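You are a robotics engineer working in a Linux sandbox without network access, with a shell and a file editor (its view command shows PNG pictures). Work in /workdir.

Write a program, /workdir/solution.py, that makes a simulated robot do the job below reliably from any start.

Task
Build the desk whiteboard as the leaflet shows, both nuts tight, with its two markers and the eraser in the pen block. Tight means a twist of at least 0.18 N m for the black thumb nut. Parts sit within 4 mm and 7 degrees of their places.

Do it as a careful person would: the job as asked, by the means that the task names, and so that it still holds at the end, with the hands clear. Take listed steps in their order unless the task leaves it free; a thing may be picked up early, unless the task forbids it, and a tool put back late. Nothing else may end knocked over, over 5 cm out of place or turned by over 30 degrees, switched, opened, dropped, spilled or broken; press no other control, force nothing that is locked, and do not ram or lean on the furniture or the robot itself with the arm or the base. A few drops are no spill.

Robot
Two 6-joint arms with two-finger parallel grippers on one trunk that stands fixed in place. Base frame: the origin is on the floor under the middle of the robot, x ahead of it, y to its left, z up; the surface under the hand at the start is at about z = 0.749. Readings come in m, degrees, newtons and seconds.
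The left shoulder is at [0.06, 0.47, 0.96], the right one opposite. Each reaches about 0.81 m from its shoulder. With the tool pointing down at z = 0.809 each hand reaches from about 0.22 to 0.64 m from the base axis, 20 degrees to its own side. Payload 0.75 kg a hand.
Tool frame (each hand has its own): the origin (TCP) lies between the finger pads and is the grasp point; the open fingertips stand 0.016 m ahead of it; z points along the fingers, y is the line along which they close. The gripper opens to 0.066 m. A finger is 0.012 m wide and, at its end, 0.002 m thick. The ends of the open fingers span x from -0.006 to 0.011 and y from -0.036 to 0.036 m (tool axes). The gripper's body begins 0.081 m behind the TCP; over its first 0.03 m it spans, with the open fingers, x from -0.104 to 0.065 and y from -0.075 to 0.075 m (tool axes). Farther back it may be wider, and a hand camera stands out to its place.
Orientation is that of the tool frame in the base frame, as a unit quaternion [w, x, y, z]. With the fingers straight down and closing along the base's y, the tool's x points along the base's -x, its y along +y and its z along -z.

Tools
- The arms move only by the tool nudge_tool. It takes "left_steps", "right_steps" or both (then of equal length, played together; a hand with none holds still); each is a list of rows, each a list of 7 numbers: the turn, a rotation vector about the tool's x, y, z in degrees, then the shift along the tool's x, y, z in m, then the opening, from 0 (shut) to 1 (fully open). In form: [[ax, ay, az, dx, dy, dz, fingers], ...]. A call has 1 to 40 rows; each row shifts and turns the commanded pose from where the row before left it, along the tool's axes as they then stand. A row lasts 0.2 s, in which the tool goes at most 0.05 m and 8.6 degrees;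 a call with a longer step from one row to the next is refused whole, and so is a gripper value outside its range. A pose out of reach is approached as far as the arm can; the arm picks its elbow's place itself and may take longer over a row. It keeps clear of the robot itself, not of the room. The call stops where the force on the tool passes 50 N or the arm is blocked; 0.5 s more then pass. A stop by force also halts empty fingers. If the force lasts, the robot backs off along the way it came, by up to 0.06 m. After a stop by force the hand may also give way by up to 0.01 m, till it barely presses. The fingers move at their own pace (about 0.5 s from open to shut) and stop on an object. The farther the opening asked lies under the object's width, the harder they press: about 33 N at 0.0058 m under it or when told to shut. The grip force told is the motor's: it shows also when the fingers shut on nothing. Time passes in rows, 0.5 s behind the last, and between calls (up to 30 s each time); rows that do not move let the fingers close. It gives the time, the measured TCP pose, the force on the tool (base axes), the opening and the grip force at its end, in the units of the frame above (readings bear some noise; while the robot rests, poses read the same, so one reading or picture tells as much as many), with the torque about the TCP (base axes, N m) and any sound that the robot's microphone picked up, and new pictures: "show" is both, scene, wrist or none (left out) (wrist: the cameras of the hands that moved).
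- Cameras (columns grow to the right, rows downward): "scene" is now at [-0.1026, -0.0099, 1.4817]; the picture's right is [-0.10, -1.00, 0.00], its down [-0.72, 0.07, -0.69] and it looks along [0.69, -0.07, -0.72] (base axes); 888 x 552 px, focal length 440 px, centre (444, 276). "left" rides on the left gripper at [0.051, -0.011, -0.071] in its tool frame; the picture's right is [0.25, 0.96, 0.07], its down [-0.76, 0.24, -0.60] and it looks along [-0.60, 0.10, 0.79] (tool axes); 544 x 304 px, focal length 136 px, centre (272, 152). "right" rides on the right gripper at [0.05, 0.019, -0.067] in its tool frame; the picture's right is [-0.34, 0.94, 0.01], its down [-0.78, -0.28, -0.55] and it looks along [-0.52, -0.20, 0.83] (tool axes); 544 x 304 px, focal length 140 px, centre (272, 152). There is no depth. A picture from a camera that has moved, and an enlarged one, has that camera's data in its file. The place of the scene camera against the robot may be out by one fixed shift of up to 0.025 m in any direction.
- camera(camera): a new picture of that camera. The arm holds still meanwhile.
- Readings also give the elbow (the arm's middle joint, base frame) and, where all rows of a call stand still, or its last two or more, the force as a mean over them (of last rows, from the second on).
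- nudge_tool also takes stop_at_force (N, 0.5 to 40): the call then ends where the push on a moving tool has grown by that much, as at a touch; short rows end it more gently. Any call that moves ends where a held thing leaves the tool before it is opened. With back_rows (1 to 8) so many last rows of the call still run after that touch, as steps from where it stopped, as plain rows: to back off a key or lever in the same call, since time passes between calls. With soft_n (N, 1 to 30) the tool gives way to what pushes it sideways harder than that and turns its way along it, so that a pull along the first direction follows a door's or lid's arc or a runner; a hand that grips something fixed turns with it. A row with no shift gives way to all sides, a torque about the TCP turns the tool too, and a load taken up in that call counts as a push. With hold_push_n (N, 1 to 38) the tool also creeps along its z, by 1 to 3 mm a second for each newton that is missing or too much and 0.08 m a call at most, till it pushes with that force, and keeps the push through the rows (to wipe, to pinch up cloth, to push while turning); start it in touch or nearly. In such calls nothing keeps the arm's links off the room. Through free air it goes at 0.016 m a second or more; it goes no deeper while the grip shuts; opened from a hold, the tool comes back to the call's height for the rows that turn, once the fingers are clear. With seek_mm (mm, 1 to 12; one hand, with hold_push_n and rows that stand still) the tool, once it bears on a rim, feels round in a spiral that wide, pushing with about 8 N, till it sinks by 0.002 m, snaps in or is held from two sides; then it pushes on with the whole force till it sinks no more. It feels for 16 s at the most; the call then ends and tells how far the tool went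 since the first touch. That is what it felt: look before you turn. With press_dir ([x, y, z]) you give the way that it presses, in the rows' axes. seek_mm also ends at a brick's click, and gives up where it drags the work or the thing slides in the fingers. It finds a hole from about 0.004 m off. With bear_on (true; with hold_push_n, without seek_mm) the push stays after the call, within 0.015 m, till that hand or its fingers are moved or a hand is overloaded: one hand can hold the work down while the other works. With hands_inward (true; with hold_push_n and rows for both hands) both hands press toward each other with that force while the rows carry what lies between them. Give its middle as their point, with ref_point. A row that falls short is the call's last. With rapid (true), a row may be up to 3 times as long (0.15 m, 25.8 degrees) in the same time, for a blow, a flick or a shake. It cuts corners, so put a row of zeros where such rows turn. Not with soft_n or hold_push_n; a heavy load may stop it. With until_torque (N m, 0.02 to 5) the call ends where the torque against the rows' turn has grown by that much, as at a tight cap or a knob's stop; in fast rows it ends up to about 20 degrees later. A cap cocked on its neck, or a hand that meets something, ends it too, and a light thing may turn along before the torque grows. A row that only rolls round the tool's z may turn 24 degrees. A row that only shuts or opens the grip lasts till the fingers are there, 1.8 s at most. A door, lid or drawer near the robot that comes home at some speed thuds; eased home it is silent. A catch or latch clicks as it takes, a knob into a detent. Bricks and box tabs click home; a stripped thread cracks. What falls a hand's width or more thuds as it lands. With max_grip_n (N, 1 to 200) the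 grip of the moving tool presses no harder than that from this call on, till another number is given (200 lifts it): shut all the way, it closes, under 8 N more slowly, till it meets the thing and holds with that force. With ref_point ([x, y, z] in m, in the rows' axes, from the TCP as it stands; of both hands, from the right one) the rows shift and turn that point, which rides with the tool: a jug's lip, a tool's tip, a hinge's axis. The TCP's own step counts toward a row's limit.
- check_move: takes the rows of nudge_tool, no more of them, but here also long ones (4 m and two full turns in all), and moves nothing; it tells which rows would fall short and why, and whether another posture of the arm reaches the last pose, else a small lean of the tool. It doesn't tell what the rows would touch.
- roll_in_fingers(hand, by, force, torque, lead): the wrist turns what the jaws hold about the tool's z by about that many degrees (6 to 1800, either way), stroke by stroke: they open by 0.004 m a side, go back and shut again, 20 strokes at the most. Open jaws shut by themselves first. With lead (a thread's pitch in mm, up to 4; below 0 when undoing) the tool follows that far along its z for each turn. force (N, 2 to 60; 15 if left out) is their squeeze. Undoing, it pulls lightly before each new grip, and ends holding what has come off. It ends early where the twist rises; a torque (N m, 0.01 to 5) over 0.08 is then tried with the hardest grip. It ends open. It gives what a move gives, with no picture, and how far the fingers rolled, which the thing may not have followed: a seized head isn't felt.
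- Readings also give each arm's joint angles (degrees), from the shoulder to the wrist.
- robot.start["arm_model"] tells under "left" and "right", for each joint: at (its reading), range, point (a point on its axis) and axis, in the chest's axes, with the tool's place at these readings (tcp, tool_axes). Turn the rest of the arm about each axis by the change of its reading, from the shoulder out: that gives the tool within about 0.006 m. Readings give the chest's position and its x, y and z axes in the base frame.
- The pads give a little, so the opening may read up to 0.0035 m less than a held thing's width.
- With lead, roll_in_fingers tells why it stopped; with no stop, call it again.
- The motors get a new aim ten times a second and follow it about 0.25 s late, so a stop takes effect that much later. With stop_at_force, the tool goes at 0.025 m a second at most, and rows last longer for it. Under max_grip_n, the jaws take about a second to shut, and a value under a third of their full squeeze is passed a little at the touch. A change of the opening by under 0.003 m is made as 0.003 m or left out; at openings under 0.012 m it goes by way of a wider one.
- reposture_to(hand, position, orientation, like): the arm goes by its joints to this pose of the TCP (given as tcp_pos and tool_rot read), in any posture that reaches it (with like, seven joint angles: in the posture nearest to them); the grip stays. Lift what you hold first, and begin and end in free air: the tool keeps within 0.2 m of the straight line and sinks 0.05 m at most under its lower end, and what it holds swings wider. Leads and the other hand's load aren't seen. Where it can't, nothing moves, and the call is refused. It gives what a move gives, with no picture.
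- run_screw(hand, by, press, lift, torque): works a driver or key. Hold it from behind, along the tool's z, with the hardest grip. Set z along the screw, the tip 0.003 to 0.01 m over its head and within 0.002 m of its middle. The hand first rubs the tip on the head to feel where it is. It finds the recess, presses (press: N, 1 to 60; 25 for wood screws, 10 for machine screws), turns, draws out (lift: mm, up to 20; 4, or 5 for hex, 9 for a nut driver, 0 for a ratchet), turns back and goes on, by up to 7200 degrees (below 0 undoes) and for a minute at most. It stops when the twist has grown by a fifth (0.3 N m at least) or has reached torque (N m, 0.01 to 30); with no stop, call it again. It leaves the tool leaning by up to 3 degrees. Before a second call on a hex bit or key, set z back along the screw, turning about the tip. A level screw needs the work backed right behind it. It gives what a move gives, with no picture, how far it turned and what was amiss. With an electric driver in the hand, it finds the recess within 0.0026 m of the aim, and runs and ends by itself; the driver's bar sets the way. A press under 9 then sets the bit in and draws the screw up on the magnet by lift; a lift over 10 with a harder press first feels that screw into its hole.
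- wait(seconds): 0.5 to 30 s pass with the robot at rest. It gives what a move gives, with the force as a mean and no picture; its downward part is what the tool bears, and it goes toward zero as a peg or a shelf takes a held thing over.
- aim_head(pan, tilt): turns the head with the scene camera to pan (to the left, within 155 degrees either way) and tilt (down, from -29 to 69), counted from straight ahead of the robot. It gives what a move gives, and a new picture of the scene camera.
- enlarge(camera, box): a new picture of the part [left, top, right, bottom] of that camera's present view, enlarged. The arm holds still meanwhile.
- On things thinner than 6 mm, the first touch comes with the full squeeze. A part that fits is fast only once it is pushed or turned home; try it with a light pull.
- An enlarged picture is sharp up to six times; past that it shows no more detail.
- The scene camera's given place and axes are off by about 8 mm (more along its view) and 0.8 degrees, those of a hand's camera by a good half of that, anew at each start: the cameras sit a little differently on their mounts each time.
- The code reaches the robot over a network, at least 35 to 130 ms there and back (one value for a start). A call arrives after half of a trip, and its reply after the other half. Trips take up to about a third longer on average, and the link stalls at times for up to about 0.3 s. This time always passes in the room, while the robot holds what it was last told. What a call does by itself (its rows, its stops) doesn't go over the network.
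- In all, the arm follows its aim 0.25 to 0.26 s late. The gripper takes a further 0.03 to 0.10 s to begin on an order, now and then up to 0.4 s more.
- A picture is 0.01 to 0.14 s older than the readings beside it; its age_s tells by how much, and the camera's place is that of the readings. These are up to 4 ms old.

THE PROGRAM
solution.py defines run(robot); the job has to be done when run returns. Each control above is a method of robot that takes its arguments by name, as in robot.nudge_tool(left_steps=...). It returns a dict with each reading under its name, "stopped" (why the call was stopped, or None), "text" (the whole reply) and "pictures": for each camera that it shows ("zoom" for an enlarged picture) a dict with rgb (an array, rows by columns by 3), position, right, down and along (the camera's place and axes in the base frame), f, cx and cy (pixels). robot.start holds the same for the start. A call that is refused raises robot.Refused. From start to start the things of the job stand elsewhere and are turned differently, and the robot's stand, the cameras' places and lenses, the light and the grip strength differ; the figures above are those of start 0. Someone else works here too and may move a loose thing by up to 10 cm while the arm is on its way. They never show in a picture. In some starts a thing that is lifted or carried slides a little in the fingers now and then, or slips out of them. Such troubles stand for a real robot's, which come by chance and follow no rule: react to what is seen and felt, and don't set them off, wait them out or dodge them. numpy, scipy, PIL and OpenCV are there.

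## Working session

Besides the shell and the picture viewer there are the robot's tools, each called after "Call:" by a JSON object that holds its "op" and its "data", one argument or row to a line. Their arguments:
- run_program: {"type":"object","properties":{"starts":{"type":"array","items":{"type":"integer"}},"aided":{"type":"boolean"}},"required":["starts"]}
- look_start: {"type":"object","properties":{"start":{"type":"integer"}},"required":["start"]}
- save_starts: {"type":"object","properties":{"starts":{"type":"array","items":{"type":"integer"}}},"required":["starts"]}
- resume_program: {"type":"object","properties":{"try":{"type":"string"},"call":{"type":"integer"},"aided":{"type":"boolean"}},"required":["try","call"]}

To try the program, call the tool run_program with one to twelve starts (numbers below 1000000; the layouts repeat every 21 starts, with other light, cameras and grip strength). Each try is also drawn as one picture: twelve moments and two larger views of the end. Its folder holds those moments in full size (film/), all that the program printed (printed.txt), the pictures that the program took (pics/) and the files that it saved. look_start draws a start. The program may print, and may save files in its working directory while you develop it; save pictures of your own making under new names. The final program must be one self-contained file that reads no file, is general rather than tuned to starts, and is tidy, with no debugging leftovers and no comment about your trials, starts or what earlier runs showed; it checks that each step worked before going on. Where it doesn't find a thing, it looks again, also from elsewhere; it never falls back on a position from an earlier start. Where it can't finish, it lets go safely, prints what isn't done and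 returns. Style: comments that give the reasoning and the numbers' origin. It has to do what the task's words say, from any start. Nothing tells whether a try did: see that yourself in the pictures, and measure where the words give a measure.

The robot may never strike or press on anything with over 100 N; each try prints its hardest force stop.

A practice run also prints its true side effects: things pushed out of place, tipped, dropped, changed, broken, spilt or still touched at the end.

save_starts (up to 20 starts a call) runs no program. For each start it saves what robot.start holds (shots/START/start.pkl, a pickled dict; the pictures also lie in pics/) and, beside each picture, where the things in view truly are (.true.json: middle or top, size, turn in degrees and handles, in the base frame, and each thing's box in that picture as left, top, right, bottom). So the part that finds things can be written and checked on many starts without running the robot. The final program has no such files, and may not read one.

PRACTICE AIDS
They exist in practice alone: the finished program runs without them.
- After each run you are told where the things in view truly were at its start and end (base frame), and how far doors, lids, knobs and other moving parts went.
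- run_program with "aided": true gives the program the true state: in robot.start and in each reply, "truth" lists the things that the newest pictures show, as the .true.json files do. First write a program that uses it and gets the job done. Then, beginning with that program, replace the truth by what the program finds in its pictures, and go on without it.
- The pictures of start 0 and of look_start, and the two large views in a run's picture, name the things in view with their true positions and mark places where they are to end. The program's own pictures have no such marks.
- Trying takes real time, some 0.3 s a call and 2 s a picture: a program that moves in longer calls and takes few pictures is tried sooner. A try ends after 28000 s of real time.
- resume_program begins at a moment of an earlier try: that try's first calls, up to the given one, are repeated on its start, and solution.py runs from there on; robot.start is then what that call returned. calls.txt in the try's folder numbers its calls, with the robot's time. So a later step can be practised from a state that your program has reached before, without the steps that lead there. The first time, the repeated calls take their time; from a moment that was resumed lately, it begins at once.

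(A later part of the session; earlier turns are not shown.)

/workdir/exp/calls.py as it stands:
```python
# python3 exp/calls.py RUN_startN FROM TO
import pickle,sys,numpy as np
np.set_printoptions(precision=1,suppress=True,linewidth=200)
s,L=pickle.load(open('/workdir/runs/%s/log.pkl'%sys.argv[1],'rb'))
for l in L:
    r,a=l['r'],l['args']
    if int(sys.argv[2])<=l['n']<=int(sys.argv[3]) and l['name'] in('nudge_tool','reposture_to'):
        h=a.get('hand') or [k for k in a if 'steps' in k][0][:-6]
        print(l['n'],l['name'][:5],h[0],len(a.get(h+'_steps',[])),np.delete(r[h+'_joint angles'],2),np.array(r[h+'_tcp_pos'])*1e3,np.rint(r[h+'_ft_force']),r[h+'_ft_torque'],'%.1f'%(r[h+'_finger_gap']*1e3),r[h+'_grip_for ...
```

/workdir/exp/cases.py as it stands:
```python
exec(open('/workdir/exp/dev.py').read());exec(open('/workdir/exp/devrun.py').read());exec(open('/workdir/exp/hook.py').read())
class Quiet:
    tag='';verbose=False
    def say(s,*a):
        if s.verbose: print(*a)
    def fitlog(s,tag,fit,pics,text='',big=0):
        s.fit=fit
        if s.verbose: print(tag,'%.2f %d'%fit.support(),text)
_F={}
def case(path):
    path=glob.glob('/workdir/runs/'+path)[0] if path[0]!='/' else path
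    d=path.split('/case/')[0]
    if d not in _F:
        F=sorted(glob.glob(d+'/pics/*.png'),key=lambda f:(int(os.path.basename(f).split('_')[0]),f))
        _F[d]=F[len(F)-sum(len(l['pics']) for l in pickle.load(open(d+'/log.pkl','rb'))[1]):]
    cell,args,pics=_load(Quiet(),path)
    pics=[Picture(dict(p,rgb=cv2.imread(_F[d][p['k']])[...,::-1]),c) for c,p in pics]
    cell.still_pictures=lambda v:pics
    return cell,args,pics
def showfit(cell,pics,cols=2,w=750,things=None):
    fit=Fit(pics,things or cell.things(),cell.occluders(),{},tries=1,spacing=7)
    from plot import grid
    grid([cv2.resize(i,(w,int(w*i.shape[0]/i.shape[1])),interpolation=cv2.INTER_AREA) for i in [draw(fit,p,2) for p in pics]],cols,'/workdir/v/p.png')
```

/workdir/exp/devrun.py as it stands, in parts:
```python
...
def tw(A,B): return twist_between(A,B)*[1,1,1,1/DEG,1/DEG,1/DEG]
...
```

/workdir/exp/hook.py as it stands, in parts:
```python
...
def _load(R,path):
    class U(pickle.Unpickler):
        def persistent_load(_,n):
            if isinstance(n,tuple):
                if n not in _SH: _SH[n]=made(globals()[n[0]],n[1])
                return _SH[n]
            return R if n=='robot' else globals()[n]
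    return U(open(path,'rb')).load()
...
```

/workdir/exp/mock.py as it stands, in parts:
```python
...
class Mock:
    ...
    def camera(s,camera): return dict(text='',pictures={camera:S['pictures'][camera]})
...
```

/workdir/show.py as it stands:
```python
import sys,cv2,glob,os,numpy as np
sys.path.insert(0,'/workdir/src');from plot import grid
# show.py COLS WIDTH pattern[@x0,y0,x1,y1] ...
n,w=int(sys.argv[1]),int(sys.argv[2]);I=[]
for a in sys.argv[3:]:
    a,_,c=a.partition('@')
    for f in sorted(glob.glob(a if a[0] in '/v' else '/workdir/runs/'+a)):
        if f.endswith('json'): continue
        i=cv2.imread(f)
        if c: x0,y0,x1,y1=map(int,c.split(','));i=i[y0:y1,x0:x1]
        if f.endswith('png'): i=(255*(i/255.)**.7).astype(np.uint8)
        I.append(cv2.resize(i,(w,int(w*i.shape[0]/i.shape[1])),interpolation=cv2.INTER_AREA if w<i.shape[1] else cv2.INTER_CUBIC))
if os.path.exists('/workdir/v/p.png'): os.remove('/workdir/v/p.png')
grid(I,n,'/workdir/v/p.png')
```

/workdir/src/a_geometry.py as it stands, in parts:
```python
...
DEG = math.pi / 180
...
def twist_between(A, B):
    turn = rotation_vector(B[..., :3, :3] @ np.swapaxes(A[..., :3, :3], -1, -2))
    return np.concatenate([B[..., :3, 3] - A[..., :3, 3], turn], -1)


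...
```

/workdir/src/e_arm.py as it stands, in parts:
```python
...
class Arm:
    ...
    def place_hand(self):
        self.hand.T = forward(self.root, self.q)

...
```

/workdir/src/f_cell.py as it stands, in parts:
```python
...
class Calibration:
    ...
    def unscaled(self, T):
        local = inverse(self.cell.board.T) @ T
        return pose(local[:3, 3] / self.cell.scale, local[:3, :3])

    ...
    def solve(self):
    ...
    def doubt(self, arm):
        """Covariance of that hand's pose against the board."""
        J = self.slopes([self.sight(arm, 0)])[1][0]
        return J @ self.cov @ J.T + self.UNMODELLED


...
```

```bash
cd /workdir && grep swing runs/032_start103/out.txt | cut -c1-100; python3 exp/calls.py 032_start103 972 1004 | sed 's/  */ /g; s/nudge l //' | cut -c1-100; cat > /tmp/t.py <<'E'
exec(open('/workdir/exp/cases.py').read())
for r in sorted(glob.glob('runs/029*/state_cal*')+glob.glob('runs/03[12]*/state_cal*')):
    b=_load(Quiet(),r);c=b.cell.calibration;x=c.x
    print(r[5:17],'board',np.rint(x[:3]-c.begin[:3]),'%.1f %.3f'%((x[3]-c.begin[3])/DEG,x[4]),*[np.round(x[k:k+6]/DEG,1) for k in (5,20)])
E
python3 /tmp/t.py; sed -n '/^def anneal/,/^class Fit/p;/^class Fit/,/def support/p' src/b_fitting.py; grep -n "^def \|^class " src/b_fitting.py
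```

```text
[963 t1229 w2066 c133]   swing left 24 lean 45 [-44.  42.  43.  16.  52. -22.]
[1064 t1449 w2571 c136]   swing left 72 lean 90 [-56.  47.  68. -71. -56.  59.]
[1250 t1999 w3785 c145]   swing right 80 lean 15 [ 19.  42.  31.  11.  96. -41.]
973 12 [42.4 53.2 25.9 -9.7 55.6 17.1] [ 604.7 10.8 1011.1] [-17. 16. -5.] [-0.1, -0.27, -0.03] 40.9
974 10 [ 36.2 53.8 24.5 15.7 56.6 -18.2] [ 607.2 13.2 1015.3] [-18. 12. -4.] [-0.06, -0.25, 0.13] 40
975 10 [42.2 54.7 22.5 -8.9 57.5 16.6] [ 606. 10.1 1012.3] [-14. 14. -4.] [-0.23, -0.07, -0.05] 40.9
976 10 [ 36.2 53. 26.9 15.7 55.3 -18.7] [ 607.1 14.2 1009.7] [-20. 14. -8.] [0.04, -0.25, 0.13] 24.3
977 10 [42.2 54.1 24.2 -9.2 56.8 16.9] [ 605.6 11.3 1008.9] [-8. 7. -2.] [-0.03, 0.13, -0.02] 40.4 0
978 10 [ 36.4 54.4 23.4 15.2 56.9 -18. ] [ 607.9 12.2 1014.6] [ 2. -2. 2.] [0.13, -0.06, 0.01] 24.1 
979 10 [42.5 54.5 24.9 -9.9 55.8 17.9] [ 605.5 8.3 1002.1] [ 19. -18. 5.] [0.11, 0.29, 0.04] 40.0 0.
980 10 [ 36.2 53.7 25. 16.3 55.8 -18.3] [ 607.8 11.9 1014.5] [11. -8. 5.] [0.23, 0.23, -0.03] 24.4 1
981 10 [42.4 53.3 25.2 -9.7 56.4 17.3] [ 603.9 10.9 1013.1] [-17. 16. -5.] [-0.27, -0.18, -0.06] 40.
982 10 [ 36.2 52.8 26.1 15.9 55.6 -18.6] [ 606.7 13.6 1017.1] [-19. 14. -5.] [-0.18, -0.24, 0.04] 24
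983 10 [42.5 52.5 27.1 -9.9 55. 17.6] [ 603.3 9.9 1012.6] [-18. 16. -5.] [-0.23, -0.12, -0.06] 40.5 
984 10 [ 36.3 53.5 25. 15.6 56.2 -18.2] [ 606.8 12.8 1016.2] [-14. 9. -4.] [-0.06, -0.25, 0.13] 24.4
985 10 [42.4 53.8 24.2 -9.3 56.7 16.9] [ 604.2 9.5 1012.7] [-17. 17. -5.] [-0.27, -0.14, -0.11] 40.5
986 10 [ 36.4 53.9 24.4 15.3 56.6 -18. ] [ 606.8 12.3 1014.7] [-18. 12. -5.] [-0.16, -0.4, 0.13] 24.
987 10 [42.4 53.8 24.3 -9.4 56.7 17. ] [ 604.3 10.1 1013. ] [-16. 16. -5.] [-0.26, -0.19, -0.07] 40.
992 3 [42.4 54.5 22.9 -8.9 57.2 16.4] [ 604.1 8.1 1012.9] [-16. 15. -5.] [-0.13, -0.3, 0.03] 40.0 0.
993 11 [ 36.3 54.5 23.8 15.8 57. -18.1] [ 607. 11.9 1010.7] [-15. 9. -5.] [-0.07, -0.3, 0.13] 24.1 1
994 11 [42.2 55. 22.1 -8.9 57.8 16.3] [ 606. 10.3 1011.7] [-15. 14. -4.] [-0.26, -0.15, -0.11] 40.2 
995 11 [ 36.3 53.6 25.9 15.4 56. -18.2] [ 607. 13.4 1008.3] [-19. 13. -7.] [0.0, -0.29, 0.19] 24.4 1
996 11 [42.3 54.6 23.3 -9.4 57. 16.9] [ 606.5 10.4 1008.9] [ 8. -6. 4.] [0.06, 0.29, 0.0] 40.5 0.1
997 11 [ 36.2 54.9 23.4 15.9 57.4 -17.4] [ 606.7 12. 1008.2] [-19. 13. -6.] [0.33, 0.14, 0.19] 24.0 
998 11 [42.2 54.5 22.8 -9. 57.3 16.9] [ 606. 10.1 1013.3] [-4. 6. 1.] [0.1, 0.25, -0.02] 40.0 0.1
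999 11 [ 36.4 53.6 25.4 15.5 55.8 -18.3] [ 607.1 12.4 1011.9] [-8. 5. -2.] [0.1, -0.09, 0.09] 24.3 1
1000 11 [42.3 55.7 20.3 -8.8 58.6 16.2] [ 606.1 9.1 1013.9] [ 4. -4. 3.] [0.04, 0.19, 0.01] 40.4 0.0
1001 11 [ 36.2 54.3 23.7 16. 56.9 -18.5] [ 607.5 12.5 1014.7] [-19. 13. -4.] [-0.1, -0.3, 0.14] 24.4
1002 11 [42.5 54.2 23.5 -9.3 57. 16.6] [ 604.1 8.6 1011.9] [-16. 16. -4.] [-0.26, -0.17, -0.08] 40.5
1003 11 [ 36.4 54.3 23.4 15.3 57. -17.9] [ 606.7 11.8 1015.3] [-2. 1. 0.] [0.08, 0.01, 0.07] 24.6 15
1004 11 [42.4 53.7 24.7 -9.2 56.2 16.6] [ 604.2 8.8 1012.1] [-16. 16. -4.] [-0.23, -0.11, -0.07] 40.
029_start109 board [-8. 18. -1.] 1.2 0.926 [ 1.1 -0.2  0.2 -0.3  1.2  1.5] [ 0.5 -0.  -0.3  2.1 -2.6 -0.5]
029_start110 board [ -4. -11.  -7.] -5.2 0.989 [-0.1 -0.   0.   1.3  0.2  2.1] [ 1.6  0.   0.  -3.9 -1.5 -2.9]
031_start101 board [-14.   1.  -7.] 2.5 0.943 [-0.4  0.   0.1  3.1  0.   2. ] [-0.5 -0.2  0.1  3.2 -2.6 -5. ]
031_start90/ board [-5.  4. -8.] -0.7 0.987 [ 1.4 -0.2  0.2 -3.7  0.8  1.1] [ 0.5 -0.1  0.  -0.9 -0.1 -1.5]
032_start103 board [-40.  14.   1.] 8.2 0.981 [-0.4  0.4  0.   3.2  1.4 -0.7] [ 2.5  0.5  0.1 -6.5 -1.1 -0.3]
032_start87/ board [-19.  -9.  -1.] 11.7 0.995 [ 0.9 -0.2  0.3 -3.4 -1.5  0.5] [-0.1  0.2  0.4 -1.1 -0.9 -0.9]
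class Fit:
    """Moves the bodies in priors ({body: covariance}) till the shapes of seen match the pictures."""

    def __init__(self, pictures, seen, others, priors, tries=12, rounds=3, spacing=9.0):
        self.free = list(priors)
        begin = [node.local.copy() for node in self.free]
        cov = np.zeros((6 * len(priors), 6 * len(priors)))
        for k, node in enumerate(self.free):
            cov[6 * k:6 * k + 6, 6 * k:6 * k + 6] = priors[node]
        self.cov = cov
        pairs = [(p, b) for p in pictures for b in seen
                 if not priors or set(priors) & (set(b.chain()) ^ set(p.camera.chain()))]
        for n in range(rounds + 1):
            probes = [Probes(p, b, others, self.free, spacing) for p, b in pairs]
            self.probes = [p for p in probes if len(p.uv)]
            wander = [np.sqrt(((p.jacobian @ cov) * p.jacobian).sum(1)).max() for p in self.probes]
            # While the first guess is far off, its linear picture of the matter is too: search twice.
            wide = tries > 1 and (n == 0 or n == 1 and rounds > 2 and max(wander, default=0) > 10)
            for p, w in zip(self.probes, wander):
                p.search(2.5 * w / (1 + 2 * n) if wide else 4)
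            if n == rounds or not self.probes or not self.free:
                break
            mean = np.concatenate([twist_between(node.T, (node.parent.T if node.parent else np.eye(4)) @ T)
                                   for node, T in zip(self.free, begin)])
            if wide and n:
                x, self.cov = best_twists(self.probes, 0 * mean, cov / 9, tries)
            else:
                x, self.cov = best_twists(self.probes, mean, cov, tries if wide else 1)
            for k, node in sorted(enumerate(self.free), key=lambda item: -len(item[1].chain())):
                node.T = twisted(node.T, x[6 * k:6 * k + 6])

    def support(self, body=None, camera=None):
12:def camera_pose(data):
17:class Lens:
41:class Camera(Body):
48:class Picture(Lens):
64:def unhidden(eye, points, bodies):
73:def edge_pieces(picture, body, others, spacing=9.0):
94:class Probes:
146:def best_twists(probes, mean, cov, tries):
189:class Fit:
```

```bash
cd /workdir && cat > /tmp/t.py <<'E'
exec(open('/workdir/exp/cases.py').read())
for r in sorted(glob.glob('runs/029*/state_cal*')+glob.glob('runs/03[12]*/state_cal*')):
    b=_load(Quiet(),r);cell=b.cell;c=cell.calibration;x=c.x.copy();a=cell.arms[0];a.read=c.sights[0][1];a.root=a.base;a.place_hand();T=c.unscaled(a.camera.T)
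    c.sights=[];c.x=c.begin.copy();c.solve();a.place_hand();T0=c.unscaled(a.camera.T);D=c.doubt(a);e=twist_between(T0,T)
    print(r[5:17],'board',np.rint(x[:3]-c.x[:3]),'%.1f %.3f'%((x[3]-c.x[3])/DEG,x[4]-c.x[4]),'cam',tw(T0,T).round(1),'sd',(np.sqrt(np.diag(D))*[1,1,1,57,57,57]).round(1))
E
python3 /tmp/t.py; sed -n 118,188p src/b_fitting.py; python3 show.py 2 600 '032_start103/fit/00[12]*sight*@0,0,700,392'
```

```text
029_start109 board [-8. 18. -1.] 1.2 -0.044 cam [ 6.8  8.4 24.7  0.4  0.5 -1.8] sd [21.2 21.3 10.7  2.4  2.2  3.5]
029_start110 board [ -4. -11.  -7.] -5.2 0.019 cam [-7.7 -1.6  5.1  1.7 -1.   2.6] sd [21.5 21.2 10.5  2.5  2.2  3.4]
031_start101 board [-14.   1.  -7.] 2.5 -0.027 cam [22.7 16.3 11.8  2.1 -2.3 -5.3] sd [22.1 20.9 11.1  2.5  2.5  3.3]
031_start90/ board [-5.  4. -8.] -0.7 0.017 cam [ 8.3 -6.3  2.2 -2.6  1.5  2.7] sd [20.4 20.4 10.9  2.5  2.4  3.4]
032_start103 board [-40.  14.   1.] 8.2 0.011 cam [ 48.    0.8 -12.5   3.2   0.2  -9.4] sd [23.5 20.4 12.1  2.5  3.1  2.7]
032_start87/ board [-19.  -9.  -1.] 11.7 0.025 cam [ 35.4  38.6 -12.8  -2.9   2.4 -11. ] sd [22.2 19.2 11.6  2.3  2.7  3.2]
        reach = int(min(max(reach, 4), 70)) + 4
        steps = np.arange(-reach - 1, reach + 2.0)
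        taps = np.linspace(-1, 1, 7)[:, None, None] * (self.half[:, None] * self.tangent)
        uv = (self.uv + taps)[:, :, None] + steps[:, None] * self.normal[:, None]
        profile = self.picture.sample(uv).mean(0)
        slope = np.linalg.norm(profile[:, 2:] - profile[:, :-2], axis=2)
        before, here, after = slope[:, 2:-4], slope[:, 3:-3], slope[:, 4:-2]
        # Edges of things are sharp and shadows soft: only what stands out of its surroundings counts.
        sharp = (here - 0.8 * np.minimum(slope[:, :-6], slope[:, 6:])) / self.picture.grain
        sharp = np.where((here > before) & (here >= after), sharp, 0) ** 2
        trust = sharp / (sharp + 2.5 * (4 / (1 + self.half))[:, None])
        offset = steps[4:-4] + 0.5 * (before - after) / np.minimum(before + after - 2 * here, -1e-6)
        best = np.argsort(-trust * np.exp(-0.7 * (steps[4:-4] / reach) ** 2), axis=1)[:, :self.CANDIDATES]
        self.offsets = np.clip(np.take_along_axis(offset, best, 1), -reach, reach)
        self.trust = np.take_along_axis(trust, best, 1)

    def crowding(self):
        """How many of the body's edges fall together in the picture at each piece."""
        apart = self.uv[:, None] - self.uv
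        along, across = (np.einsum("nmi,ni->nm", apart, axis) for axis in (self.tangent, self.normal))
        near = np.exp(-np.minimum((along / 14) ** 2 + (across / 1.8) ** 2, 30)) * (self.tangent @ self.tangent.T) ** 8
        own = np.linalg.norm(np.cross(self.points[:, None] - self.points, self.along[:, None]), axis=2) < 0.7
        return near.sum(1) / (near * own).sum(1)

    def agreement(self, blur=0.9):
        return (self.trust * np.exp(-0.5 * (self.offsets / blur) ** 2)).max(1)


def best_twists(probes, mean, cov, tries):
    """The twists that lay most edge pieces on edges: annealed soft matching from several guesses."""
    J, weight, offsets, trust = (np.concatenate([getattr(p, name) for p in probes]).astype(np.float32)
                                 for name in ("jacobian", "weight", "offsets", "trust"))
    information, root = np.linalg.inv(cov), np.linalg.cholesky(cov)
    wander = np.sqrt(((J @ cov) * J).sum(1)).astype(np.float32)
    fine = np.full(len(J), 0.8, np.float32)

    def matches(moves, blur):
        return trust.T * np.exp(-0.5 * np.minimum(((offsets.T - moves[:, None]) / blur) ** 2, 40))

    def settled(x, blurs):
        for blur in blurs:
            like = matches(x.astype(np.float32) @ J.T, blur)
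            total = like.sum(1) + 1e-9
            aim = (like * offsets.T).sum(1) / total
            grip = (weight * total / (total + STRAY) / blur ** 2).astype(float)
            H = (J.T * grip[:, None, :]) @ J + information
            x = np.linalg.solve(H, ((grip * aim) @ J + information @ mean)[..., None])[..., 0]
        score = np.log1p(matches(x.astype(np.float32) @ J.T, fine).max(1) / STRAY) @ weight
        score = score - 0.5 * (((x - mean) @ information) * (x - mean)).sum(1)
        return score.max(), x[score.argmax()], H[score.argmax()]

    def most_promising(guesses, blur, count):
        table = np.log1p(matches(np.arange(-80, 81, dtype=np.float32)[:, None], blur).max(1) / STRAY)
        few = np.arange(0, len(J), 1 + len(J) // 700)
        cells = np.clip(np.rint(guesses @ J[few].T).astype(int) + 80, 0, 160)
        return guesses[np.argsort(-(table[cells, few] @ weight[few]))[:count]]

    best = settled(np.zeros((1, len(mean))), [fine * k for k in (1.9, 1.25, 1)])
    for again in range(4 if tries > 1 else 0):
        guesses = mean + RANDOM.normal(size=((10 if again else 100) * tries, len(mean))) @ root.T
        if again:
            # Several bodies are seldom all guessed right at once: keep some as they are, and try the others anew.
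            kept = np.repeat(RANDOM.random((len(guesses), len(mean) // 6)) < 0.5, 6, axis=1)
            guesses = np.where(kept, best[1], guesses)[~kept.all(1)]
        coarse = np.clip((0.3, 0.15, 0.08, 0.15)[again] * wander, 1.2, 9)
        blurs = [np.maximum(coarse * k, 0.9) for k in (1.3, 1, 1, 0.7, 0.7, 0.5, 0.35, 0.25, 0.15)] + [fine] * 2
        best = max(best, settled(most_promising(guesses, coarse, tries), blurs), key=lambda found: found[0])
    globals().get("SCORES", []).append(best[0])  #DEV
    return best[1], np.linalg.inv(best[2])
```

View /workdir/v/p.png

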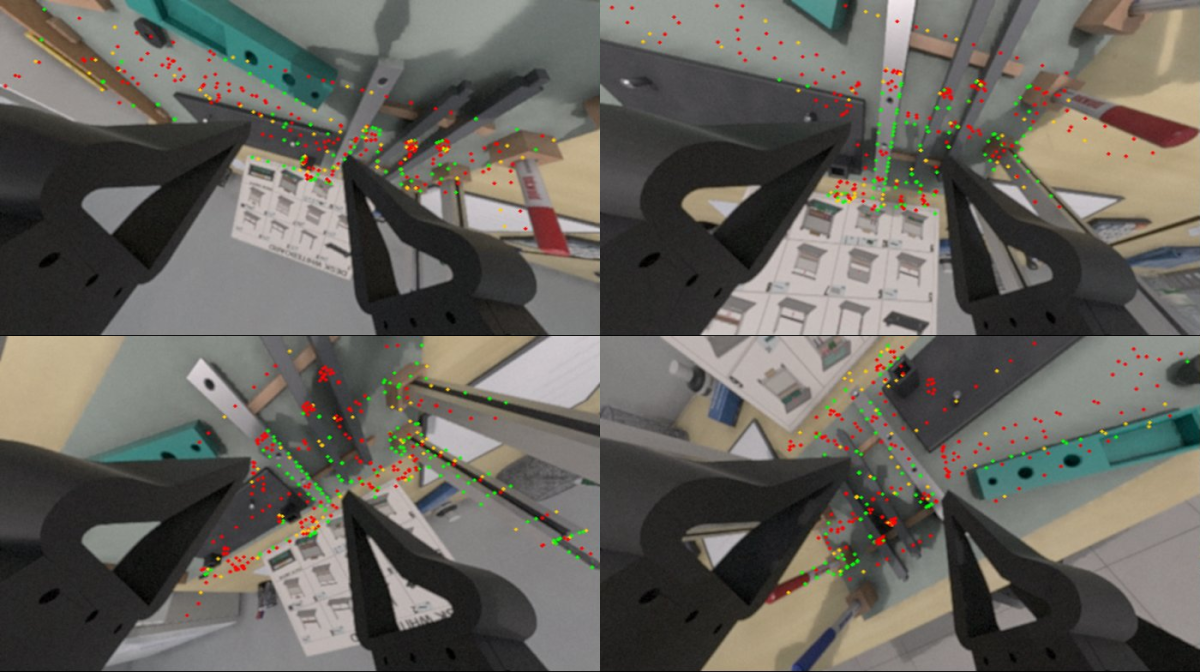

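```bash
cd /workdir && wc -l src/*.py && cat x.sh
```

```text
   258 src/a_geometry.py
   244 src/b_fitting.py
   138 src/c_kit.py
   238 src/d_kinematics.py
   233 src/e_arm.py
   325 src/f_cell.py
   452 src/g_finding.py
   229 src/h_plan.py
   164 src/i_jobs.py
   555 src/j_work.py
    43 src/k_run.py
    24 src/kin0.py
    19 src/plot.py
  2922 total
cat src/[a-k]_*.py exp/devrun.py exp/hook.py exp/$1.py > solution.py
python3 -c "import ast;ast.parse(open('solution.py').read())"
```

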